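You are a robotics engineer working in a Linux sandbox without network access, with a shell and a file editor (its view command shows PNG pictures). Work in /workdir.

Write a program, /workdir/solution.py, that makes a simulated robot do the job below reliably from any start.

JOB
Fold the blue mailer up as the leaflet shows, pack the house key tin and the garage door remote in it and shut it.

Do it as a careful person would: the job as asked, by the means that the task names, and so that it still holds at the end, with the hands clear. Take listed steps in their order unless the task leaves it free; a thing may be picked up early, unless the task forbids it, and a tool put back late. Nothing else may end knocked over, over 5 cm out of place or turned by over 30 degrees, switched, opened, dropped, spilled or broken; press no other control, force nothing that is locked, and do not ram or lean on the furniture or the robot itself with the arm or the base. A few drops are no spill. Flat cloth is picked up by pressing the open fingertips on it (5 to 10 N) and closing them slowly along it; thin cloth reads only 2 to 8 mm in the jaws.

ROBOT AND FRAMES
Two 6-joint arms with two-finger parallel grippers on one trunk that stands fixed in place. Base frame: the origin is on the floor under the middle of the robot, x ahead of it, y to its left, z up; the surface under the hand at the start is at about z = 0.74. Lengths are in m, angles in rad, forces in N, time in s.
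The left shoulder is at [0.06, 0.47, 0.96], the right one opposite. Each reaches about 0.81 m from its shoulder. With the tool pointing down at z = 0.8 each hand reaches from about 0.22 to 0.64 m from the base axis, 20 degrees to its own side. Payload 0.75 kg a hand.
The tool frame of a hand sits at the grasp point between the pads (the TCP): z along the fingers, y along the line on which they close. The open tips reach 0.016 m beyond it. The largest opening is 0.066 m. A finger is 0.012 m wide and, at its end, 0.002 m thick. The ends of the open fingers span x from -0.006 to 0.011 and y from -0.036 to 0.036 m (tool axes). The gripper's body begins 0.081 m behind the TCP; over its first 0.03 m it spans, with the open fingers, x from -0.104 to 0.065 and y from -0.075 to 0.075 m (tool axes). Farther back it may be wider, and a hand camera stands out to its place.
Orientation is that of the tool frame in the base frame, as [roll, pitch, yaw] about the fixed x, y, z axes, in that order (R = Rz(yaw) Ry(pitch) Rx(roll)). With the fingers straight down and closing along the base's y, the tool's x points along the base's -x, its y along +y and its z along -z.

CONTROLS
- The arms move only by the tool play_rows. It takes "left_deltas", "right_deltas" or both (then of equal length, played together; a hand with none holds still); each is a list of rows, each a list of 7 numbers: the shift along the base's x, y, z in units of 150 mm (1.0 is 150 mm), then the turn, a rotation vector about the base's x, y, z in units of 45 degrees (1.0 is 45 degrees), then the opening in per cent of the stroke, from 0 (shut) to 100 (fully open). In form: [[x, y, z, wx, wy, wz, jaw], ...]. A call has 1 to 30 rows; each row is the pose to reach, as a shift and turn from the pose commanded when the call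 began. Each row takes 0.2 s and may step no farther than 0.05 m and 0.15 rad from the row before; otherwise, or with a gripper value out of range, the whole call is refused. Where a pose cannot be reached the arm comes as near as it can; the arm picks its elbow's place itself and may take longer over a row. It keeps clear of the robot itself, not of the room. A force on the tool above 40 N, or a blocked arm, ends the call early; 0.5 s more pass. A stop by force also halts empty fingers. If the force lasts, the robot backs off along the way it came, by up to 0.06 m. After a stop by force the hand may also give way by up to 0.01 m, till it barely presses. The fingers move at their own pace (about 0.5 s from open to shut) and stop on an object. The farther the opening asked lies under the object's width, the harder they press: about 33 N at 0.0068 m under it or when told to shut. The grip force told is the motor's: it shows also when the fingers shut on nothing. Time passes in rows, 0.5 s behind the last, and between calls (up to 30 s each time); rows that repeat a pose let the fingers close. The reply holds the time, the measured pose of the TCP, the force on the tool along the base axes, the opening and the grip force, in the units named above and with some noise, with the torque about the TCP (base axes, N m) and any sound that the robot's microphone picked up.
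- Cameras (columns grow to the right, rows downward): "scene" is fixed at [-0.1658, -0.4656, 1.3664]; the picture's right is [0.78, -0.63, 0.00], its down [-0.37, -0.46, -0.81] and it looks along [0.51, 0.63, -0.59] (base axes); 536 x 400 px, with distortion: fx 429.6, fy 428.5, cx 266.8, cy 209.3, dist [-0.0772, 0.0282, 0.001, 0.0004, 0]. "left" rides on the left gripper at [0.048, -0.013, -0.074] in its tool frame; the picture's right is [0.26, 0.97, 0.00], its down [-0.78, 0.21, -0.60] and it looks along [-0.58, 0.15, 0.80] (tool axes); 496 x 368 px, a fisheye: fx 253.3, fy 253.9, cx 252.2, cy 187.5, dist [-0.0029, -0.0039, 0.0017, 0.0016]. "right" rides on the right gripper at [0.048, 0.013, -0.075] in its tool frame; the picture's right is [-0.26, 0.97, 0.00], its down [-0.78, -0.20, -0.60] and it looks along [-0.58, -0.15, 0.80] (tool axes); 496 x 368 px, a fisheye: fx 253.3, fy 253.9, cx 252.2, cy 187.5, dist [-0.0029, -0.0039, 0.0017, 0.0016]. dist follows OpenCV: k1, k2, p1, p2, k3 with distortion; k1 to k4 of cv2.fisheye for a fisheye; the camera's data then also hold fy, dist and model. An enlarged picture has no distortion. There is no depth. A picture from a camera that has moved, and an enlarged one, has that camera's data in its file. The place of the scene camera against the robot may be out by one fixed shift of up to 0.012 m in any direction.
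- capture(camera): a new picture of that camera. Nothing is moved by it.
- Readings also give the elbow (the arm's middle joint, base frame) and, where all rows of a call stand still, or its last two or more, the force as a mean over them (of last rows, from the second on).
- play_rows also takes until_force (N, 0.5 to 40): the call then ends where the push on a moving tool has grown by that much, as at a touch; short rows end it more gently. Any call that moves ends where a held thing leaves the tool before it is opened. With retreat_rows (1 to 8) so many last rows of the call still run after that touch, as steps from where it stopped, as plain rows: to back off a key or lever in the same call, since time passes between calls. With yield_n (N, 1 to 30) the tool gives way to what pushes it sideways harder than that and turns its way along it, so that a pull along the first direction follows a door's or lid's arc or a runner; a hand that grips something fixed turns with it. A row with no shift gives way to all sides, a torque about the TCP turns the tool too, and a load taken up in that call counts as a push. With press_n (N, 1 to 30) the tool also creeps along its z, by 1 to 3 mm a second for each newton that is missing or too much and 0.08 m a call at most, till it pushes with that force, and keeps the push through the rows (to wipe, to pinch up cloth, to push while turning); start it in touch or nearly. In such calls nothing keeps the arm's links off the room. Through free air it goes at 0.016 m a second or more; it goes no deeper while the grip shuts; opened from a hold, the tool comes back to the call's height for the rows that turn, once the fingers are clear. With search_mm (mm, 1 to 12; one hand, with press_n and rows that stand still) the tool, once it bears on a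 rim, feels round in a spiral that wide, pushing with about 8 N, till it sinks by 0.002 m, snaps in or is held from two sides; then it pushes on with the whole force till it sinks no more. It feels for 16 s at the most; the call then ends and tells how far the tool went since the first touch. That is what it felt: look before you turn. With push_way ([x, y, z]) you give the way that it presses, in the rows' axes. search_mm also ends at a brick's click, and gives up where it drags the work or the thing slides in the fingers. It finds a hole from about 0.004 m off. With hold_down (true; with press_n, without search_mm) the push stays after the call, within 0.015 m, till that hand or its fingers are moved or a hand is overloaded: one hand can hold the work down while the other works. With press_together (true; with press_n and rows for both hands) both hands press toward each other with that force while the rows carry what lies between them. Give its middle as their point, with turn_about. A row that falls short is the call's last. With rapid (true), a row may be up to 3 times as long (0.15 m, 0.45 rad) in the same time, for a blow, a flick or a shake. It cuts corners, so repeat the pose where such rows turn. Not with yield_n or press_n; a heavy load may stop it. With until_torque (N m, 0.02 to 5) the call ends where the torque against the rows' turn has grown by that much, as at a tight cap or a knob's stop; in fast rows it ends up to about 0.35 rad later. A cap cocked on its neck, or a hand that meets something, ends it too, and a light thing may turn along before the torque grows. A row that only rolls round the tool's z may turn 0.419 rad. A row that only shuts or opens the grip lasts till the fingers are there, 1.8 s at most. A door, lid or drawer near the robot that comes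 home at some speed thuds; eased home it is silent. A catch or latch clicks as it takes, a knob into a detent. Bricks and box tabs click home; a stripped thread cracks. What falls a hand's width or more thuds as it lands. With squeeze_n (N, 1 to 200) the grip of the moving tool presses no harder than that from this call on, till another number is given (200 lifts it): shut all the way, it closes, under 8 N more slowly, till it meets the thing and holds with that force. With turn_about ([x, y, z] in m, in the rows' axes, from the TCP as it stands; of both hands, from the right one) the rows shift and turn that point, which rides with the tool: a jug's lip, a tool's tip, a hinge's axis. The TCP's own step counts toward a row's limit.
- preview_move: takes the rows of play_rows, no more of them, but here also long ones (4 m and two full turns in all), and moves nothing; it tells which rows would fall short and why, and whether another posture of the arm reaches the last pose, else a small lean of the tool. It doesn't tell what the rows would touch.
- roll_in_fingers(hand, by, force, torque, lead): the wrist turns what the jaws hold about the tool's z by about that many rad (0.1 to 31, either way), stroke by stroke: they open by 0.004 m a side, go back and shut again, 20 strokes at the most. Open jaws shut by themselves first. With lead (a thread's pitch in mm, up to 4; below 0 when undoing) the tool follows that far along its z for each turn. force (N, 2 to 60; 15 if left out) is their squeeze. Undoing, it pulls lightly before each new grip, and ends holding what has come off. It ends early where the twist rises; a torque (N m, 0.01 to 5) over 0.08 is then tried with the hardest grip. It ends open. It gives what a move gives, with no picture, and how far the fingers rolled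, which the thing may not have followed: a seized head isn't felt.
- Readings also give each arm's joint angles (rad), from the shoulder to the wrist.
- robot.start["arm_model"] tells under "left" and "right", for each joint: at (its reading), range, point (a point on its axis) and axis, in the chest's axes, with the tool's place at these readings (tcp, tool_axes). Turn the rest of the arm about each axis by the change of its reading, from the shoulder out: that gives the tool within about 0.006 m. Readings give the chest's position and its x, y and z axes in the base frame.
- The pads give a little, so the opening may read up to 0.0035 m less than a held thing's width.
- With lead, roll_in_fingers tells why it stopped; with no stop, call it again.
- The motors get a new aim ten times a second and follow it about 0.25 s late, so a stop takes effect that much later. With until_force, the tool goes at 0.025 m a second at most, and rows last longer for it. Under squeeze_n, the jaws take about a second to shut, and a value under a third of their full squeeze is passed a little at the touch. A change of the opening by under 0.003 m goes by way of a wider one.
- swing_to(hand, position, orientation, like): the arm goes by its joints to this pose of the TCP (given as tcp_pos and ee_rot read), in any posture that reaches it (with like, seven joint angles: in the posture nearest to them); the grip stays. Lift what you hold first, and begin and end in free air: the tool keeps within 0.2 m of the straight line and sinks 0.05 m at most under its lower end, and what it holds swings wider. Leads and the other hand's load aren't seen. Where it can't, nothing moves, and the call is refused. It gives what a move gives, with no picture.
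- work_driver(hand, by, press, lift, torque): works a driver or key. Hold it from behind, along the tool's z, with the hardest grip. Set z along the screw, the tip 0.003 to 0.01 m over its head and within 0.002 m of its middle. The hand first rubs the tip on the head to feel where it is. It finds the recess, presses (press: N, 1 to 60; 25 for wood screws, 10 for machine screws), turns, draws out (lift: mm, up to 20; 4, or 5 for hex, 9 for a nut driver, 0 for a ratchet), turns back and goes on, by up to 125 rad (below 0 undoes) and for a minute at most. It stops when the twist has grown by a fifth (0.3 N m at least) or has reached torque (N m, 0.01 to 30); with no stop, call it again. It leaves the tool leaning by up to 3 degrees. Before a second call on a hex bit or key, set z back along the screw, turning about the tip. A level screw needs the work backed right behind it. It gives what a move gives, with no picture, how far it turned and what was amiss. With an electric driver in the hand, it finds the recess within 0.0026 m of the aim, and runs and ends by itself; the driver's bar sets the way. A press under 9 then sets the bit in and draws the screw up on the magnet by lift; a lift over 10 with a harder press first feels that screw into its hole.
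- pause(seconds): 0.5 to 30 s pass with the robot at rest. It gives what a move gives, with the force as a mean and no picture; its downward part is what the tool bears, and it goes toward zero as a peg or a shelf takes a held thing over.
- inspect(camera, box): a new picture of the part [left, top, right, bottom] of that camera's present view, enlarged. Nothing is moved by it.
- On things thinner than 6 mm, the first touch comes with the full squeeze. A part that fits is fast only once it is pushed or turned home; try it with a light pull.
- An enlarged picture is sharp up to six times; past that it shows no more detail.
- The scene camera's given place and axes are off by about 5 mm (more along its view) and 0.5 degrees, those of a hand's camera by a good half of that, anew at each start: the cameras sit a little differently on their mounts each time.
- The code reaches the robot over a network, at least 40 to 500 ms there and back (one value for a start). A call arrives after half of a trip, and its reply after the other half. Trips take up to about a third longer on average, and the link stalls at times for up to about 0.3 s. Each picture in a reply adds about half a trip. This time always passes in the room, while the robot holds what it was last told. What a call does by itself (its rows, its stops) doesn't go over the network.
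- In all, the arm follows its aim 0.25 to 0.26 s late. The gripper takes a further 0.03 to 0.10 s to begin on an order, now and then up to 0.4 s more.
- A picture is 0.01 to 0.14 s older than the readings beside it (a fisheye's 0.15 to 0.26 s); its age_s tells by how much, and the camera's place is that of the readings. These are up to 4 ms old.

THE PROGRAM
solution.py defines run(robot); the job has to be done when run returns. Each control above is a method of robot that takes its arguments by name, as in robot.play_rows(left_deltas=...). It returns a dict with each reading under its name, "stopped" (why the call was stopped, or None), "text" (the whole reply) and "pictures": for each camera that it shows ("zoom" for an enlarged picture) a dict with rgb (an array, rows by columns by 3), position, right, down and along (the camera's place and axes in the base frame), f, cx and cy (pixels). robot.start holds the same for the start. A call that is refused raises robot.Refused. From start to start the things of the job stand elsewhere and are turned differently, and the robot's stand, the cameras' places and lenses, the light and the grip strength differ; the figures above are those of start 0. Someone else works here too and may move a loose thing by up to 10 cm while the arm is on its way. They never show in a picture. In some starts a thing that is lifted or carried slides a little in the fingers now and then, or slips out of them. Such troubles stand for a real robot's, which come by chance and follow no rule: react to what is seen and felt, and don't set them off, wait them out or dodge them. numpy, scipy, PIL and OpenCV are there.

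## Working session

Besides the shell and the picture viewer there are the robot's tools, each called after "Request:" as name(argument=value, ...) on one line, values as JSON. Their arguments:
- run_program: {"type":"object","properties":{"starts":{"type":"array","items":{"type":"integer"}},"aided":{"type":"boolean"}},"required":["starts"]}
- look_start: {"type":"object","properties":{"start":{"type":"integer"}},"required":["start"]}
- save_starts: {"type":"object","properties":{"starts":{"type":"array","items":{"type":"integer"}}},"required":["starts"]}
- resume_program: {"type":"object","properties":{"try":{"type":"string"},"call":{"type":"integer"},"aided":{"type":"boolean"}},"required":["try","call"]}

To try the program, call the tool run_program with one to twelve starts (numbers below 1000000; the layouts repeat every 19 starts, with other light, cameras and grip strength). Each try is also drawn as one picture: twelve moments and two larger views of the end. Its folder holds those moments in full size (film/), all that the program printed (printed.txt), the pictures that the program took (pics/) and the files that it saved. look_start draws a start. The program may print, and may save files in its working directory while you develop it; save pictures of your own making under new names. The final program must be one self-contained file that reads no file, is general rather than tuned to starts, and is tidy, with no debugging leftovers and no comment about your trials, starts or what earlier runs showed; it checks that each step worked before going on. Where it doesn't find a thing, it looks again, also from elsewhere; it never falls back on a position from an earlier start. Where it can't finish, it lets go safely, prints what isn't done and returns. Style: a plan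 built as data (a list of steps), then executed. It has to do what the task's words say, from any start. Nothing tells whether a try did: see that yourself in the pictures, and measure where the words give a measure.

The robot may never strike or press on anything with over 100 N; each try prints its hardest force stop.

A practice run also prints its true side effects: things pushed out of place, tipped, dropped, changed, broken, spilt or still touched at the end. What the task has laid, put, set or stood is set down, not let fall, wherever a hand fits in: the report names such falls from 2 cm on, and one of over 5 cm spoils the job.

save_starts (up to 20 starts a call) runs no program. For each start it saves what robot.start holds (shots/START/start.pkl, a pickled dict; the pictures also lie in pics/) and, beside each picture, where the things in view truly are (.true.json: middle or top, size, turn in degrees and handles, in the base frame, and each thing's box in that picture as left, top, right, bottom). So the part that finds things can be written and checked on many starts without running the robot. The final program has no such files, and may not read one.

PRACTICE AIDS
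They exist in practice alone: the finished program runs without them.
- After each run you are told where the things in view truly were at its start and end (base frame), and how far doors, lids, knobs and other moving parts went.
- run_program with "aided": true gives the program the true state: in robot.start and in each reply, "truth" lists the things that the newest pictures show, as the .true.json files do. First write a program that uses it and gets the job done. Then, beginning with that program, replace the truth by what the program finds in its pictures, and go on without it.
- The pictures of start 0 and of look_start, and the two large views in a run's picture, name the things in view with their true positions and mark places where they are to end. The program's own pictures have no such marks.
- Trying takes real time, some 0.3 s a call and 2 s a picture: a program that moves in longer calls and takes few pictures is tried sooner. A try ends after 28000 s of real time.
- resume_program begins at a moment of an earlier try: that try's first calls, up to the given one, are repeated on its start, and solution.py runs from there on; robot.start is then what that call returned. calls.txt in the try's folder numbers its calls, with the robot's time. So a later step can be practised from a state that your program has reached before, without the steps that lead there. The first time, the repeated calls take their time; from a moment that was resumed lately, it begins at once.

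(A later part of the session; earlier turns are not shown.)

```bash
cd /workdir && ls runs | tail -8 && ls runs/063_start11 runs/061_start11 runs/056_start11 | head -120 && cat runs/056_start11/printed.txt | cut -c1-200 | head -70; cat dev/dry.py; cat dev/mont.py; cat mk
```

```text
056_start11
057_start11
058_start11
059_start11
060_start11
061_start11
062_start11
063_start11
runs/056_start11:
01drag.png
02r.png
03u.png
04h.png
05f.png
06r.png
07h.png
08t.png
09u.png
10b90.png
11b150.png
12b150.png
13e.png
14m.png
15e.png
16e.png
17e.png
18e.png
19h.png
20m.png
21e.png
22e.png
23e.png
24e.png
25r.png
26u.png
27u.png
28s128.png
29s180.png
30s240.png
31s262.png
32c.png
33c.png
34h.png
35m.png
calls.txt
film
film.png
log.txt
pics
printed.txt
solution.py
texts.txt

runs/061_start11:
01s.png
02h.png
03m.png
04r.png
05u.png
06s180.png
07s250.png
08k5.png
09k-8.png
10c.png
11p.png
12h.png
13m.png
14r.png
15u.png
16s180.png
17s250.png
18k5.png
19k-8.png
20c.png
21p.png
22end.png
calls.txt
film
film.png
log.txt
pics
printed.txt
solution.py
texts.txt

runs/063_start11:
01s.png
02h.png
03m.png
04b80.png
05b95.png
06b110.png
07rest.png
08b110.png
09rest.png
calls.txt
film
film.png
log.txt
pics
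printed.txt
solution.py
texts.txt
#7 01drag  @389,10,1
10 3 F-13|1 F-20; 14 11 F-5|11 F-5; 18 15 F-15|14 F-12; 21 20 F-5|17 F-8; 24 22 F-14|21 F-11; #17 02r LFE=-2 LI=1 RFE=-37 RO=-1 @392,6,0 tilt 5
#23 03u  @393,6,0 tilt 5
#28 04h back=4 front=4 LBE=1 RFE=-9 RO=0 @396,2,0 tilt 4
#33 05f back=0 front=157 LFE=-64 RFE=-66 @404,1,2
#35 06r front=81 LFE=-31 RFE=-36 @404,1,2
#42 07h  @392,8,2
#44 pinch r [-50.4 -47.5  34.1] lag [ 1.5 -2.5 -0.5] F [-1 -3  2] gap 2.0
#49 08t front=93 RBE=1 RI=5 RO=10 RT=6 @352,-13,38 tilt 22
#53 09u RW=1 @351,-14,38 tilt 22
#54 pinch l [175.9  35.9  62.9] lag [-0.1 -1.  -2.5] F [-1  2  1] gap 2.1
#56 10b90 back=59 front=99 lid=-3 RI=1 RO=1 RT=1 @344,-9,39 tilt 2
#56  l [107.3  49.9 118.5] lag [16.7 -0.1  2.7] F [9 1 0] gap 2.5
#59 11b150 back=142 front=97 LBE=-9 lid=-91 RBE=-9 RO=0 @345,-9,39
#59  l [40.4 45.9 94.6] lag [ 7.  -4.1 16.5] F [ 6 13 20] gap 2.4
#61 12b150 back=146 LBE=-19 lid=-96 RBE=-19 @345,-9,39
#61  l [38.9 45.7 91. ] lag [ 8.2 -4.3 18.4] F [ 5 11 20] gap 2.5
#65 13e back=75 front=94 LBE=-8 lid=-42 RBE=-8 @348,-4,38
#70 14m back=73 front=90 lid=-43 @376,17,-10 tilt 1
#75 15e back=69 LBE=142 @378,14,-11 tilt 1
#75  l [32.7 60.5 22. ] lag [-0.7  3.6 -1.4] F [-2  2  1] gap 0.1
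#77 16e back=68 LBE=72 @377,14,-11
#82 17e LFE=138 @377,13,-10
#82  l [-30.   57.5  14.7] lag [-2.4  0.6 -3.9] F [-4  3  2] gap 0.1
#84 18e LFE=71 @377,13,-10
#93 19h front=88 @376,-8,10
#95 pinch l [-48.6  43.4  35. ] lag [-0.7 -1.6 -0. ] F [-1  1  1] gap 1.5
#99 20m front=90 @380,-9,11
#104 21e back=65 RBE=141 @382,-9,11
#104  r [ 36.7 -57.6  27.4] lag [ 1.3 -0.7  2.9] F [-2 -3  1] gap 0.0
#106 22e RBE=73 @382,-9,11
#111 23e RFE=147 @382,-9,11
#111  r [-28.4 -57.5  14.7] lag [-0.9 -0.6 -3.7] F [-3 -3  2] gap 0.0
#113 24e RFE=76 @382,-9,11
#116 25r LO=6 LT=2 @388,-2,12 tilt 11
#119 26u  @388,-2,12 tilt 11
#121 27u LO=1 LT=1 RI=10 RO=21 RT=11 @391,-6,12 tilt 1
#123 28s128 RBE=87 RFE=89 RI=5 RO=86 RT=5 @391,-6,12 tilt 1
#123  r [ 14.9 -93.5  86.4] lag [ 0.9 -3.3 -1. ] F [-3 -3  1] gap 14.6
#125 29s180 RBE=89 RI=10 RO=90 RT=76 @390,-6,12
#125  r [ 14.9 -72.   59.5] lag [ 0.9 -4.9 -2.6] F [-3 -3  2] gap 46.3
#127 30s240 RI=48 RO=89 RT=98 @390,-7,12
#127  r [ 12.5 -73.9  34.1] lag [-1.5 -1.3  0.3] F [-4 -2  4] gap 30.5
#129 31s262 RI=63 @389,-7,12
#129  r [ 12.1 -76.4  31.3] lag [-1.9  3.2  2.7] F [-4  0  7] gap 20.8
#130 pinch r [ 11.8 -75.8  31.2] lag [-2.2  3.8  2.6] F [-1  2 10] gap 17.3
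#131 32c RI=66 RT=96 @389,-8,12
#134 33c RBE=73 RFE=85 RI=34 RO=50 RT=55 @388,-9,11
#140 34h front=86 RFE=84 RI=38 RO=56 RT=67 @387,-9,11
#142 pinch r [-41.1 -36.3  55.9] lag [ 7.5  8.7 20.9] F [-4 -2 26] gap 1.8
#146 35m back=66 front=56 lid=-47 RFE=76 RO=42 RT=59 @404,-2,-5 tilt 37
Traceback (most recent call last):
  File "solution.py", line 577, in run
    def run(robot): walls(Dev(robot))
                    ~~~~~^^^^^^^^^^^^
  File "solution.py", line 576, in walls
    let_go(g,'left'); G=take_front(g,'right'); carry(g,'right',G,Frame(375,10,-10)); g.see('m'); side(g,'left',G,84); park(g,['left']); let_go(g,'right'); g.see('end')
                                                                                                 ~~~~^^^^^^^^^^^^^^^
  File "solution.py", line 546, in side
    g.swing({h:[(vec(14,250*s,90),R(55),0)]}); pose(g,roll*s)
    ~~~~~~~^^^^^^^^^^^^^^^^^^^^^^^^^^^^^^^^^^
  File "solution.py", line 303, in swing
    self.play(paths, free=True)
    ~~~~~~~~~^^^^^^^^^^^^^^^^^^
  File "solution.py", line 285, in play
    raise Trouble(reply["stopped"])
"""dry run of solution.py with ideal arms; reports clearances"""
import sys,pickle,numpy as np,os,runpy
from scipy.spatial import cKDTree
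from scipy.spatial.transform import Rotation as Rot
import cv2
M=runpy.run_path('/workdir/solution.py'); os.makedirs('/tmp/dry',exist_ok=True); os.chdir('/tmp/dry')
def loft(levels,step=4):
    P=[]
    for (d0,*a),(d1,*b) in zip(levels,levels[1:]):
        for k in np.linspace(0,1,int((d1-d0)/step)+2):
            x0,x1,y0,y1=np.array(a)*(1-k)+np.array(b)*k; d=d0+(d1-d0)*k
            xs=np.linspace(x0,x1,int((x1-x0)/step)+2); ys=np.linspace(y0,y1,int((y1-y0)/step)+2)
            if (d==levels[0][0] or d==levels[-1][0]): P+=[(x,y,-d) for x in xs for y in ys]
            else: P+=[(x,y,-d) for x in xs for y in (y0,y1)]+[(x,y,-d) for x in (x0,x1) for y in ys]
    return np.array(P)
def bx(d0,d1,*a): return loft([(d0,*a),(d1,*a)],7)
FING=loft([(0,-6,6,0,2),(50,-23,21,4.5,22.5),(66,-29,26,6,26),(77,-27,24,7,26),(88,-20,20,7,26)])
def parts(h,jaw):
    fy=-13 if h=='left' else 13
    return {'finger':np.r_[FING+[0,jaw/2,0],(FING+[0,jaw/2,0])*[1,-1,1]],**BODY,'cube':CUBE+[0,fy,0]}
BODY={'bar':np.r_[bx(88,118,-21,21,-76,76),bx(100,120,-37,28,-35,35)],'d405':np.r_[bx(111,155,-117,-68,-24,24),bx(128,150,-68,-40,-12,12)],'wrist':np.r_[bx(100,150,-40,14,-18,18),bx(150,225,-31,31,-31,31)]}
CUBE=np.r_[bx(87,110,40,62,-11,11),bx(98,106,20,40,-4,4)]
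def cloud(arm,q,jaw):
    p,R=arm.tip(q); C={k:v@R.T+p for k,v in parts(arm.name,jaw).items()}
    _,_,A,P=arm.chain(q+arm.bias); w=p-R[:,2]*200; e=P[2]; ax=A[3]*np.sign(A[3]@(w-e)); L=(w-e)@ax
    n=np.cross(ax,[0,0,1]); n/=np.linalg.norm(n); m=np.cross(ax,n)
    C['forearm']=np.array([w-ax*s+32*(n*np.cos(t)+m*np.sin(t)) for s in np.arange(0,L,12) for t in np.arange(0,6.28,0.52)])
    return C
def pdist(P,name,pose):
    R,t=pose; Q=(P-t)@R; dz=abs(Q[:,2]-1.5)-1.5; poly=np.array(M['PANELS'][name][3],float)
    near=(dz<12)&(Q[:,:2]>poly.min(0)-12).all(1)&(Q[:,:2]<poly.max(0)+12).all(1)
    if not near.any(): return 99
    Q=Q[near]; dz=dz[near]; c=poly.astype('f4')
    e=np.array([max(0,-cv2.pointPolygonTest(c,(float(x),float(y)),True)) for x,y in Q[:,:2]])
    return np.where(e>0,np.hypot(e,np.maximum(dz,0)),dz).min()
def clearances(g,Q,J,hands):
    C={h:cloud(g.arms[h],Q[h],J[h]) for h in Q}; out={}; poses=M['panel_poses'](g.folds)
    for h in hands:
        for k,P in C[h].items():
            if k!='finger': out[h[0]+'.'+k+'/table']=P[:,2].min()
            out[h[0]+'.'+k+'/stand']=np.hypot(np.maximum(P[:,0]-180,0),np.maximum(P[:,2]-117,0)).min()-8
            out[h[0]+'.'+k+'/leaflet']=np.hypot(np.maximum((650+P[:,2]*0.35-P[:,0])*0.94,0),np.maximum(abs(P[:,1]-110)-230,0)).min()-8
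            out[h[0]+'.'+k+'/vases']=min(np.linalg.norm(np.maximum([1,-1,1]*(P-c),0)[:,[0]]*0+np.maximum(np.c_[c[0]-P[:,0],P[:,1]-c[1],P[:,2]-c[2]],0),axis=1).min() for c in (np.array([378,-378,155]),np.array([275,-352,50])))-10
            L=g.frame.local(P); r=getattr(g,'roll',0); c=np.array([0,-np.sign(r)*121,0]); L=(L-c)@M['spin']((1,0,0),r)+c
            if L[:,2].min()<215 and not getattr(g,'nocard',0):
                for n in poses:
                    if k=='finger' and abs(poses[n][0][2,2]-1)<1e-3 and poses[n][1][2]<1 and not r: continue
                    out[h[0]+'.'+k+'/'+M['short'](n)]=pdist(L,n,poses[n])+((4.6 if J[h]>4 or not getattr(g,'pinch',{}).get(h) else 9) if k=='finger' else 0)
    for k,P in C['left'].items():
        T=cKDTree(P)
        for m,S in C['right'].items(): out['l.%s/r.%s'%(k,m)]=min(99,T.query(S,distance_upper_bound=30)[0].min())-8
    return out
class Mock:
    dry=None
    class Refused(Exception): pass
    def __init__(s):
        s.start=pickle.load(open('/workdir/shots/11/start.pkl','rb')); s.r=dict(s.start,text='',stopped=None); s.t=0; s.q=None
    def play_rows(s,**k):
        g=s.dry; s.r=dict(s.r); hs=[h for h in g.arms if h+'_deltas' in k]; n=len(k[hs[0]+'_deltas']); worst={}; s.t+=n*.2+.7
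        if s.q is None: s.q={h:a.q.copy() for h,a in g.arms.items()}; s.aim={h:a.q.copy() for h,a in g.arms.items()}; s.j={h:66 for h in g.arms}
        P0={h:g.arms[h].forward(s.aim[h]) for h in hs}; qs={h:[] for h in hs}; last={h:np.zeros(6) for h in hs}
        for i in range(n):
            for h in hs:
                a=g.arms[h]; w=np.array(k[h+'_deltas'][i]); p=P0[h][0]+w[:3]*150; R=Rot.from_rotvec(w[3:6]*np.pi/4).as_matrix()@P0[h][1]
                if np.linalg.norm(w[:3]-last[h][:3])*150>50 or (Rot.from_rotvec(w[3:6]*np.pi/4)*Rot.from_rotvec(last[h][3:6]*np.pi/4).inv()).magnitude()>.15: print('   ROW TOO LONG',h,i)
                last[h]=w; s.aim[h]=a.inverse(p,R,s.aim[h]); s.q[h]=np.clip(s.q[h],s.aim[h]-M['PLAY'],s.aim[h]+M['PLAY']); s.j[h]=w[6]*.66; qs[h].append(np.degrees(s.q[h]))
            if g.n>=SKIP and (i%2==0 or i==n-1):
                for key,v in clearances(g,s.q,s.j,hs).items():
                    if v<worst.get(key,(99,))[0]: worst[key]=(v,i+1)
        note=''
        for h in hs:
            p,R=g.arms[h].forward(s.q[h]); s.r[h+'_tcp_pos']=(p+M['TABLE'])/1000; s.r[h+'_ee_rot']=Rot.from_matrix(R).as_euler('xyz'); s.r[h+'_joint angles']=np.insert(s.q[h],2,0); s.r[h+'_finger_gap']=s.j[h]/1000
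            Q=np.array(qs[h])
            if os.environ.get('Q') or abs(Q[:,4]).min()<(27 if k.get('press_n') else 16) or abs(Q[:,[3,5]]).max()>163 or Q[:,1].max()>66 or Q[:,2].min()<14: note+=' %s q%s q5min %.0f'%(h[0],Q[-1].round().astype(int),abs(Q[:,4]).min())
        bad=' '.join('%s=%.0f@%d'%(k,*v) for k,v in worst.items() if v[0]<4)
        if (bad or note) and g.n>=SKIP:
            f=sys._getframe()
            while f.f_code.co_name in ('play_rows','play','go','swing','together'): f=f.f_back
            print('#%d %s:%d (%d rows)'%(g.n+1,f.f_code.co_name,f.f_lineno,n),note,bad)
        return s.r
    def swing_to(s,hand,position,orientation,like):
        h=hand; s.q[h]=np.delete(like,2); s.aim[h]=s.q[h].copy(); s.r=dict(s.r); s.r[h+'_tcp_pos']=position; s.r[h+'_ee_rot']=orientation; s.r[h+'_joint angles']=like; s.t+=4; print('flip',np.degrees(like).round()); return s.r
    def pause(s,seconds): s.t+=seconds; return s.r
if __name__=='__main__':
    SKIP=int(sys.argv[1]) if len(sys.argv)>1 else 0
    m=Mock(); M['run'](m); print('time %.0f s, %d calls'%(m.t,m.dry.n))
import sys,glob
from PIL import Image, ImageDraw
cols=int(sys.argv[1]); sc=float(sys.argv[2]); fs=[]
for a in sys.argv[3:]: fs+=sorted(glob.glob(a))
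ims=[Image.open(f).convert('RGB') for f in fs]
W=int(max(i.size[0] for i in ims)*sc);H=int(max(i.size[1] for i in ims)*sc)
M=Image.new('RGB',(W*cols,H*((len(ims)+cols-1)//cols)))
for j,(f,im) in enumerate(zip(fs,ims)):
    im=im.resize((int(im.size[0]*sc),int(im.size[1]*sc)),Image.LANCZOS); ImageDraw.Draw(im).text((3,3),f.split('/')[-1][:-4],fill=(255,255,0))
    M.paste(im,((j%cols)*W,(j//cols)*H))
M.save('/workdir/pics/m0.png')
#!/bin/bash
# mk EXP... : build a development solution.py
cd /workdir; cat src/a_geom.py src/b_arm.py dev/dbg.py "$@" > solution.py
```

View /workdir/start0/pics/000_scene.png

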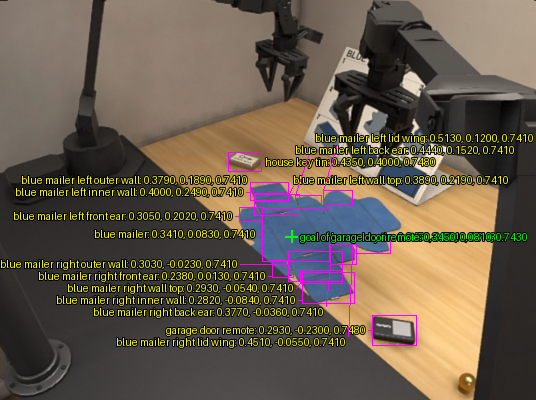

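```bash
cd /workdir && python3 dev/mont.py 4 0.55 runs/056_start11/1[1345]*.png runs/056_start11/1[68]*.png runs/056_start11/2[1-4]*.png runs/061_start11/11p.png runs/061_start11/22end.png && python3 -c "
from PIL import Image; print(Image.open('pics/m0.png').size)"; cat runs/061_start11/printed.txt | cut -c1-160
```

```text
(1176, 651)
#113 01s back=66 LBE=74 RBE=70 @382,-9,11
#117 02h front=87 @382,-9,11
#119 pinch l [-49.2  45.5  37.1] lag [-1.2 -2.5  2.1] F [0 2 1] gap 2.2
#123 03m front=89 @384,30,6
#126 04r LI=4 LO=11 LT=5 @390,40,6 tilt 20
#130 05u LO=1 LT=1 RFE=82 RI=6 RO=40 RT=7 @393,32,7
#132 06s180 RBE=89 RFE=89 RI=11 RO=89 RT=76 @393,31,7
#134 07s250 RI=63 RT=96 @393,31,7
#135 pinch r [ 18.1 -78.4  20.9] lag [ 4.1 -5.4 -1.8] F [ -6 -10   5] gap 8.7
#137 08k5 RBE=90 RI=120 RO=90 RT=60 @394,32,8
#137  r [ 17.3 -78.3  21. ] lag [ 3.3 -1.3 -1.8] F [6 5 2] gap 8.5
#139 09k-8 RI=104 RT=77 @394,31,8
#139  r [ 17.4 -79.6  20.9] lag [ 3.4 -0.6  0.1] F [-7 -9  4] gap 9.5
#142 10c RO=90 @393,31,7
   SOUND 144 .0001], [-0.0003, -0.0001, 1.0]] heard: click
#145 11p RBE=90 RFE=90 RI=86 RO=91 RT=94 @394,32,8
#145  r [  6.3 -66.2  57.6] lag [0. 0. 0.] F [-8 -7 13] gap 0.1
#152 12h LI=1 lid=-46 RBE=89 RFE=89 RO=90 @392,29,7
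#154 pinch r [-48.6 -46.9  33. ] lag [-1.4  1.1 -2. ] F [-2 -3  2] gap 1.6
#158 13m  @375,11,-10 tilt 1
#161 14r  @376,2,-10 tilt 24
#165 15u front=86 LFE=80 LI=5 LO=40 LT=6 LW=1 @379,12,-10 tilt 3
#167 16s180 front=88 LBE=90 LFE=90 LI=12 LO=90 LT=76 @377,11,-10 tilt 1
#169 17s250 LI=62 LO=89 LT=96 @377,11,-10 tilt 1
#170 pinch l [14.2 80.2 19.2] lag [ 0.2  7.1 -3.6] F [-4  6  4] gap 9.0
#172 18k5 LI=120 LO=90 LT=60 @379,9,-11
#172  l [13.6 79.5 19.3] lag [-0.4  2.5 -3.4] F [ 5 -3  3] gap 8.6
#174 19k-8 LI=104 LT=77 @378,10,-11 tilt 1
#174  l [13.1 81.4 19.3] lag [-0.9  2.4 -1.5] F [-5  6  6] gap 9.4
#177 20c LO=90 @378,11,-10
   SOUND 179 0.0001], [-0.0003, 0.0001, 1.0]] heard: click
#180 21p LBE=90 LI=86 LO=90 LT=94 @379,10,-11
#180  l [ 7.8 62.1 55.1] lag [0. 0. 0.] F [-7  5 13] gap 0.1
#186 22end LBE=89 LI=85 LO=90 @375,8,-9
```

View /workdir/pics/m0.png

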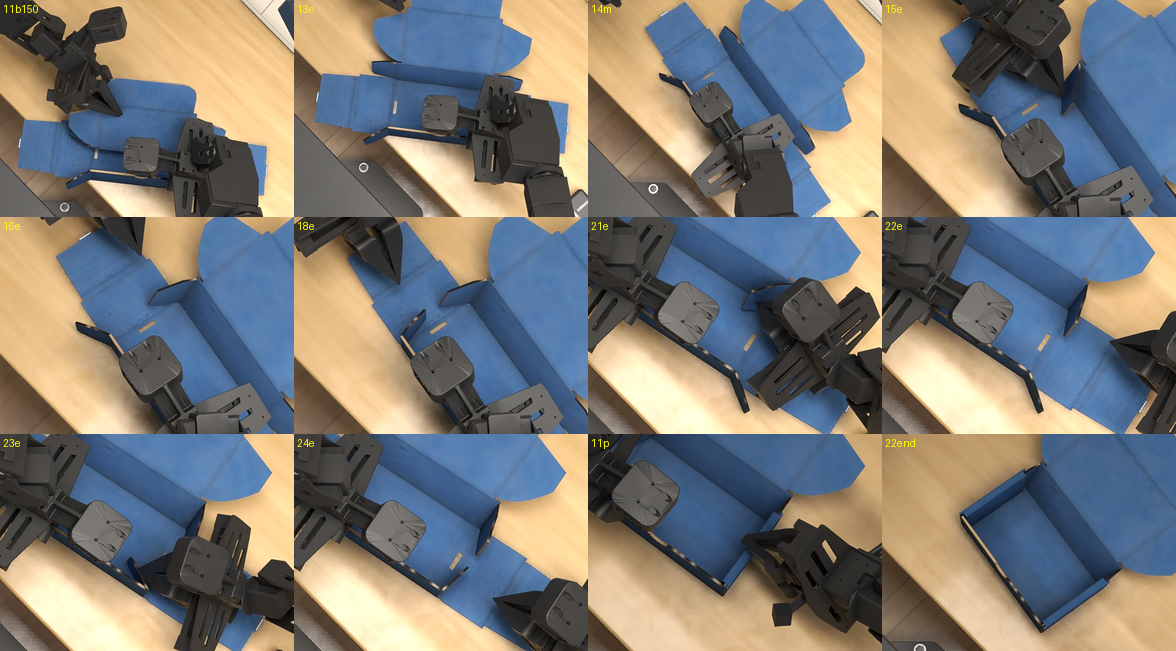

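```bash
cd /workdir && cat dev/pnp.py dev/kin.py | head -120; ls shots; python3 - <<'E'
import pickle,json,glob,numpy as np
np.set_printoptions(precision=3,suppress=True,linewidth=200)
for n in range(19):
    s=pickle.load(open(f'shots/{n}/start.pkl','rb'))
    T={}
    for f in glob.glob(f'shots/{n}/pics/*.true.json'):
        for t in json.load(open(f))['things']: T[t['name']]=t
    m=T['blue mailer']; g=lambda k:(np.array(T[k]['centre'])*1000).round().astype(int).tolist()+[round(T[k]['yaw'])] if k in T else None
    print(n,np.array(s['chest position']),g('blue mailer'),g('house key tin'),g('garage door remote'),np.array(s['left_tcp_pos']),np.array(s['right_tcp_pos']))
print({k:(v if k!='rgb' else v.shape) for k,v in s['pictures']['left'].items()}); print([k for k in T if 'mailer' not in k])
E
```

```text
import sys; sys.path.insert(0,'/workdir/dev')
from lib0 import *
from scipy.ndimage import map_coordinates
HALF=[(-93,0),(-94.5,5.5),(-98.5,9.5),(-104,11),(-104.3,80.8),(-102.3,80.8),(-101,97.5),(-86.5,122.2),(-53.5,122.2),(-49.7,118),(-49.7,89),(-48,89),(-48,142),(-44.2,142),(-41,204),(-10,204),(-8.5,207),(8.5,207),(10,204),(41,204),(44.2,142),(48,142),(48,89),(49.7,89),(49.7,118),(53.5,122.2),(86.5,122.2),(101,97.5),(102.3,80.8),(104.6,80.8),(104.6,73),(107.3,73),(108.3,80.7),(111.3,88),(117,96.4),(125,104.7),(134,113),(144.7,120.8),(170,120.8),(187.3,73),(194.3,73),(194.3,67.3),(223.7,67.3),(232,65.4),(239.6,61),(244.3,53.7),(246,45.5),(246,0)]
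POLY=np.array(HALF+[(u,-v) for u,v in HALF[-2:0:-1]])/1000
def samples(poly,step=0.004):
    P=[];N=[]
    for a,b in zip(poly,np.roll(poly,-1,0)):
        L=np.linalg.norm(b-a)
        if L<0.006: continue
        t=(b-a)/L; n=max(1,int((L-0.002)/step))
        for s in (np.arange(n)+.5)/n: P.append(a+t*(0.001+s*(L-0.002))); N.append([-t[1],t[0]])
    return np.array(P),np.array(N)
SP,SN=samples(POLY)
def camof(pic): return np.array(pic['position'],float),Rot.from_matrix(np.array([pic['right'],pic['down'],pic['along']]).T).as_matrix()
def withpose(pic,p,R): return {**pic,'position':p,'right':R[:,0],'down':R[:,1],'along':R[:,2]}
def fit(pic,c,yaw,draw=None):
    im=cv2.GaussianBlur(pic['rgb'].astype('f4'),(0,0),0.7); D=im[...,0]-im[...,2]; S=im[...,0]+im[...,2]+10
    Rb=rz(yaw); P=np.c_[SP,np.zeros(len(SP))]@Rb.T+[c[0],c[1],0]; N=np.c_[SN,np.zeros(len(SN))]@Rb.T; T=np.cross([0,0,1],N)
    p,R=camof(pic); H,W=D.shape
    for rad in (40,30,20,12,8,5,4,4):
        P[:,2]=np.where(((p-P)*N).sum(1)>0,0.740,0.743)
        cam=withpose(pic,p,R); uv=project(cam,P); t=project(cam,P+T*1e-3)-uv; n=np.c_[t[:,1],-t[:,0]]; n/=np.linalg.norm(n,axis=1)[:,None]
        n*=np.sign(((project(cam,P+N*1e-3)-uv)*n).sum(1))[:,None]
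        s=np.arange(-rad-3,rad+3.1,0.5); X=uv[:,None]+s[None,:,None]*n[:,None]
        d=map_coordinates(D,[X[...,1],X[...,0]],order=1,cval=0); q=d/map_coordinates(S,[X[...,1],X[...,0]],order=1,cval=1e3)
        ok=(q[:,:-12]<-0.12)&(q[:,12:]>0.15)&(d[:,12:]>25); mid=(d[:,:-12]+d[:,12:])/2
        sc=np.where(ok,(d[:,8:-4]-d[:,4:-8])*np.exp(-(s[6:-6]/rad)**2),0); k=sc.argmax(1); i=np.arange(len(k)); good=sc[i,k]>0
        off=s[6:-6][k]+np.clip((mid[i,k]-d[:,6:-6][i,k])/np.maximum((d[:,8:-4]-d[:,4:-8])[i,k]/2,1),-1,1)
        tgt=uv+off[:,None]*n
        if good.sum()<15: return None
        for it in range(4):
            f=lambda x:((project(withpose(pic,p+x[:3],Rot.from_rotvec(x[3:]).as_matrix()@R),P[good])-tgt[good])*n[good]).sum(1)
            r=f(np.zeros(6)); J=np.array([(f(e*1e-5)-r)/1e-5 for e in np.eye(6)]).T
            w=1/(1+(r/max(0.6,rad/6))**2); A=J.T@(J*w[:,None])
            x=-np.linalg.solve(A+np.diag([1/.02**2]*3+[1/.1**2]*3)*(rad/4)**2,J.T@(w*r)); p=p+x[:3]; R=Rot.from_rotvec(x[3:]).as_matrix()@R
    if draw:
        o=cv2.resize(pic['rgb'][...,::-1],None,fx=2,fy=2)
        for a,g in zip(project(withpose(pic,p,R),P),good): cv2.circle(o,(int(a[0]*2+1),int(a[1]*2+1)),1,(0,255,0) if g else (0,0,255),-1)
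        cv2.imwrite(draw,o)
    return p,R,int((abs(r)<1).sum()),np.median(abs(r)),np.sqrt(np.diag(np.linalg.inv(A)))
if __name__=='__main__':
    import glob
    out={}
    for f in sorted(glob.glob('runs/005*/left*.pkl')+glob.glob('runs/005*/right*.pkl')):
        pic,r,cmd,tr=pickle.load(open(f,'rb')); h='left' if 'left' in f else 'right'
        res=fit(pic,[0.37,0.053],-7,'/tmp/'+f.split('/')[-1][:-3]+'png')
        if res is None: print(f,None); continue
        p,R,n,m,sd=res; p0,R0=camof(pic); dR=R@R0.T; tcp=np.array(r[h+'_tcp_pos']); t=p+dR@(tcp-p0)
        print(f[-11:-4],n,round(m,2),'dTCP',((t-tcp)*1000).round(1),'dR',np.degrees(Rot.from_matrix(dR).as_rotvec()).round(1),'sd',(sd[:3]*1000).round(1),np.round(r[h+'_joint angles'],2)[[0,1,3,4,5,6]])
        out[f]=(h,r[h+'_joint angles'],tcp,r[h+'_ee_rot'],t,dR,sd,n)
    pickle.dump(out,open('/tmp/cal.pkl','wb'))
import sys; sys.path.insert(0,'/workdir/dev')
from lib0 import *
IDX=[0,1,3,4,5,6]
class Kin:
    def __init__(s,m,chest):
        s.q0=np.array(m['at'])[IDX]; s.pt=np.array(m['point'])[IDX]+chest; s.ax=np.array(m['axis'])[IDX]; s.ax/=np.linalg.norm(s.ax,axis=1)[:,None]
        s.tcp=np.array(m['tcp'])+chest; s.R=Rot.from_matrix(np.array(m['tool_axes']).T).as_matrix(); s.lim=np.array(m['range'])[IDX]
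    def fk(s,q,full=False):
        R=np.eye(3); t=np.zeros(3); A=[];P=[]
        for i in range(6):
            A.append(R@s.ax[i]); P.append(R@s.pt[i]+t)
            E=Rot.from_rotvec(s.ax[i]*(q[i]-s.q0[i])).as_matrix(); t=t+R@(s.pt[i]-E@s.pt[i]); R=R@E
        p=R@s.tcp+t
        return (p,R@s.R,np.array(A),np.array(P)) if full else (p,R@s.R)
    def jac(s,q):
        p,R,A,P=s.fk(q,True); return np.r_[np.cross(A,p-P).T,A.T]
    def ik(s,p,R,q):
        q=np.array(q,float)
        for i in range(30):
            a,B=s.fk(q); e=np.r_[p-a,Rot.from_matrix(R@B.T).as_rotvec()]; J=s.jac(q)
            d=np.linalg.solve(J.T@J+1e-6*np.eye(6),J.T@e); q+=d/max(1,abs(d).max()/0.3)
            if abs(d).max()<1e-6: break
        return q
    def grav(s,q):
        p,R,A,P=s.fk(q,True)
        ms=[(1,0.8,(P[1]+P[2])/2),(2,0.35,P[2]+(P[4]-P[2])*0.35),(3,0.4,P[2]+(P[4]-P[2])*0.85),(4,0.12,P[4]+R[:,2]*0.04),(5,0.7,P[4]+R[:,2]*0.11-R[:,0]*0.012)]
        return np.array([sum(np.cross(c-P[i],[0,0,-9.81*m])@A[i] for k,m,c in ms if k>=i) for i in range(6)])
if __name__=='__main__':
    from scipy.optimize import least_squares
    import glob
    st=pickle.load(open('runs/005_start11/start.pkl','rb')); cal=pickle.load(open('/tmp/cal.pkl','rb'))
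    for h in ('left','right'):
        K=Kin(st['arm_model'][h],np.array(st['chest position'])); D=[(f,)+v for f,v in cal.items() if v[0]==h]
        Q=[np.array(d[2])[IDX] for d in D]
        print('fk err',np.abs([K.fk(q)[0]-d[3] for q,d in zip(Q,D)]).max(0)*1000)
        prev=None
        for q,d in list(zip(Q,D))[:(20 if h=='left' else 12)]:
            pic,r,cmd,tr=pickle.load(open(d[0],'rb')); qc=K.ik(*cmd[h],q)
            if prev is not None and h=='left': print('move',np.degrees(qc-prev).round(0),'q-qc',np.degrees(q-qc).round(2),'g',K.grav(q).round(2))
            prev=qc
        for mode in range(3):
            def res(x):
                o=[]
                for q,d in zip(Q,D):
                    g=K.grav(q); qt=q+x[:6]+(mode>0)*x[12:18]*g+(mode>1)*x[18:24]*np.tanh(g/0.05); p,R=K.fk(qt); p0,R0=K.fk(q)
                    p=p+R@x[6:9]; R=R@Rot.from_rotvec(x[9:12]).as_matrix()
                    o.append(np.r_[(p-p0-(d[5]-d[3])-x[24:27])*1000,Rot.from_matrix(R@R0.T@d[6].T).as_rotvec()*200])
                return np.r_[np.ravel(o),x[:6]/.05,x[6:9]/.003,x[9:12]/.01,x[12:24]/.05,x[24:27]/.0005]
            x=least_squares(res,np.zeros(27),loss='soft_l1').x; r=res(x)[:len(Q)*6].reshape(-1,6)
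            print(h,mode,'rms',r.std(0).round(2),'off',np.degrees(x[:6]).round(2),'cam',(x[6:9]*1000).round(1),np.degrees(x[9:12]).round(2),'comp',np.degrees(x[12:18]).round(2),'bl',np.degrees(x[18:24]).round(2))
0
1
10
11
12
13
14
15
16
17
18
2
3
4
5
6
7
8
9
0 [0.   0.   0.96] [341, 83, 741, -110] [435, 400, 748, -69] [293, -230, 748, 130] [0.472 0.299 0.978] [ 0.342 -0.089  1.029]
1 [ 0.   -0.    0.96] [414, 57, 742, -152] [474, 298, 748, 161] [366, -280, 748, -37] [0.393 0.233 1.032] [ 0.335 -0.115  1.03 ]
2 [-0.    0.    0.96] [394, 107, 741, -54] [391, 442, 748, -40] [477, -295, 748, 120] [0.416 0.363 1.002] [ 0.349 -0.058  0.996]
3 [0.   0.   0.96] [362, 52, 741, -116] [369, 321, 748, -155] [376, -262, 748, 91] [0.322 0.149 1.022] [ 0.283 -0.061  1.032]
4 [-0.    0.    0.96] [388, -1, 742, -45] [447, 299, 748, 156] [399, -260, 748, -177] [0.368 0.2   1.026] [ 0.385 -0.165  0.975]
5 [-0.    0.    0.96] [311, 112, 741, -76] [419, 461, 748, 177] [348, -242, 748, 40] [0.364 0.261 1.046] [ 0.289 -0.011  1.012]
6 [0.   0.   0.96] [411, 110, 741, -69] [483, 463, 748, 179] [527, -255, 748, 33] [0.381 0.266 1.034] [ 0.353 -0.027  0.967]
7 [ 0.   -0.    0.96] [357, 106, 742, -113] [491, 293, 750, -102] [457, -238, 748, 4] [0.449 0.338 1.02 ] [ 0.336 -0.112  0.982]
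8 [-0.    0.    0.96] [422, 102, 741, -66] [505, 338, 748, 42] [447, -245, 748, 59] [0.381 0.299 0.989] [ 0.282 -0.069  1.073]
9 [0.   0.   0.96] [345, 101, 741, -62] [365, 396, 748, -152] [459, -233, 748, -95] [0.382 0.293 1.007] [ 0.352 -0.033  0.996]
10 [0.   0.   0.96] [409, 117, 742, -93] [368, 359, 750, -38] [395, -259, 748, 34] [0.385 0.246 1.038] [ 0.288 -0.036  1.063]
11 [ 0.   -0.    0.96] [370, 53, 741, -97] [443, 358, 748, 157] [381, -262, 748, -5] [0.306 0.178 1.065] [ 0.343 -0.087  0.971]
12 [0.   0.   0.96] [370, 30, 741, -69] [396, 360, 748, -164] [354, -279, 748, 49] [0.382 0.172 0.996] [ 0.329 -0.131  1.012]
13 [-0.   -0.    0.96] [433, 89, 742, -54] [436, 322, 748, 135] [429, -267, 748, -106] [0.432 0.309 1.028] [ 0.347 -0.063  0.973]
14 [-0.   -0.    0.96] [412, 165, 742, -74] [389, 427, 748, 95] [373, -275, 748, -129] [0.443 0.327 1.014] [ 0.29  -0.005  1.05 ]
15 [0.   0.   0.96] [392, 38, 741, -72] [394, 427, 748, -29] [449, -241, 748, -80] [0.358 0.216 1.023] [ 0.337 -0.107  1.007]
16 [-0.    0.    0.96] [407, 115, 742, -139] [452, 313, 748, -60] [322, -259, 748, -159] [0.355 0.22  0.99 ] [ 0.346 -0.072  0.994]
17 [-0.    0.    0.96] [387, 31, 741, -63] [507, 364, 748, -81] [357, -316, 748, 147] [0.378 0.18  0.989] [ 0.279 -0.08   1.064]
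18 [ 0.   -0.    0.96] [418, 30, 741, -66] [368, 341, 748, 126] [382, -226, 748, 14] [0.357 0.218 1.064] [ 0.396 -0.131  0.966]
{'position': array([0.311, 0.205, 1.139]), 'right': array([-0.252,  0.968,  0.009]), 'down': array([0.782, 0.198, 0.591]), 'along': array([ 0.57 ,  0.156, -0.807]), 'f': 253.3, 'cx': 252.2, 'cy': 187.5, 'fy': 253.9, 'dist': array([-0.003, -0.004,  0.002,  0.002]), 'model': 'fisheye', 'age_s': 0.251, 'rgb': (368, 496, 3)}
['house key tin', 'garage door remote']
```

```bash
cd /workdir && python3 - <<'E'
import pickle,numpy as np,cv2
rows=[]
for n in range(19):
    s=pickle.load(open(f'shots/{n}/start.pkl','rb'))
    rows+= [cv2.putText(cv2.resize(s['pictures'][h]['rgb'],(186,138),interpolation=cv2.INTER_AREA),f'{n}{h[0]}',(2,12),0,.4,(255,0,0)) for h in ('left','right')]
rows+=[rows[0]*0]*2
cv2.imwrite('pics/m0.png',np.vstack([np.hstack(rows[i:i+8]) for i in range(0,40,8)])[...,::-1])
E
```

```text
(no output)
```

View /workdir/pics/m0.png

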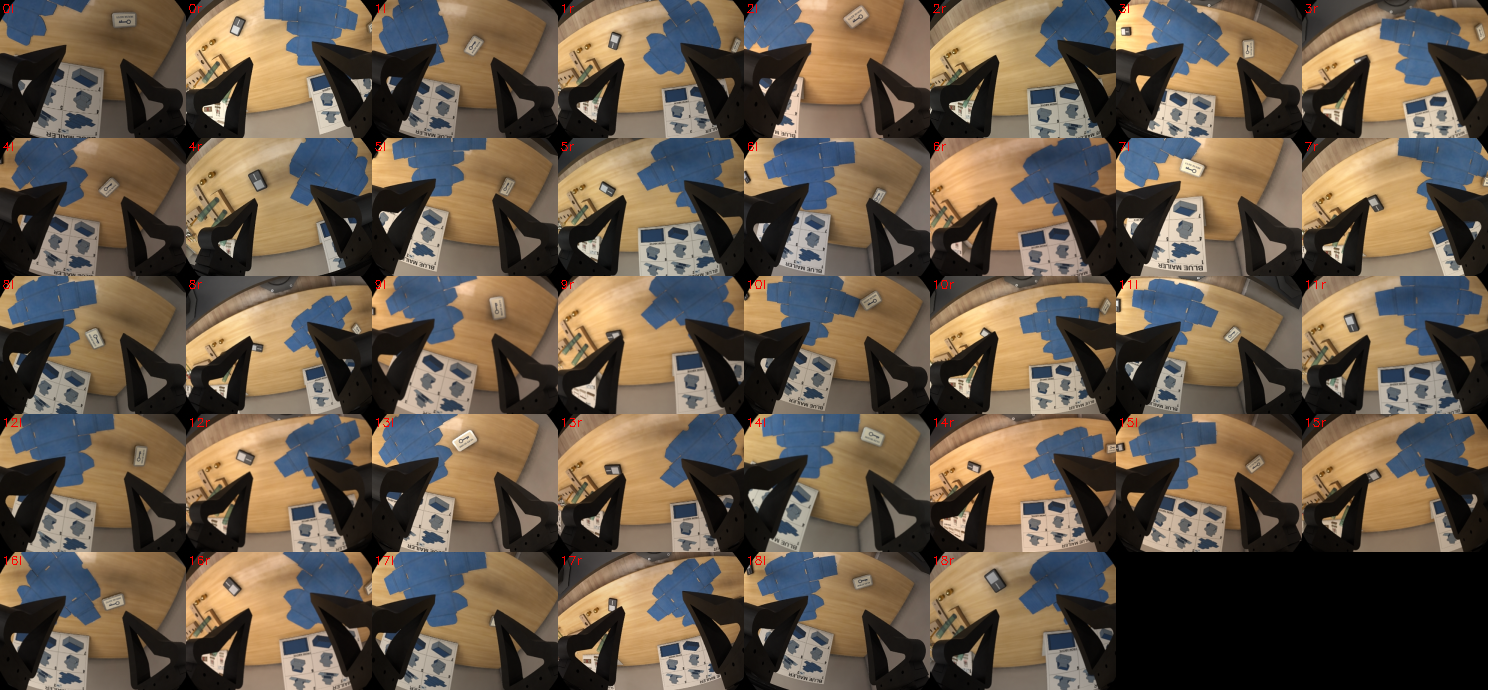

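```bash
cd /workdir && python3 - <<'E'
import pickle,numpy as np,cv2
rows=[]
for n in range(19):
    s=pickle.load(open(f'shots/{n}/start.pkl','rb')); p=s['pictures']['scene']
    rows+= [cv2.putText(cv2.resize(p['rgb'],(268,200),interpolation=cv2.INTER_AREA),f'{n} '+str(np.round(p['position'],2)),(2,12),0,.4,(255,255,0))]
rows+=[rows[0]*0]
cv2.imwrite('pics/m0.png',np.vstack([np.hstack(rows[i:i+5]) for i in range(0,20,5)])[...,::-1])
E
```

```text
(no output)
```

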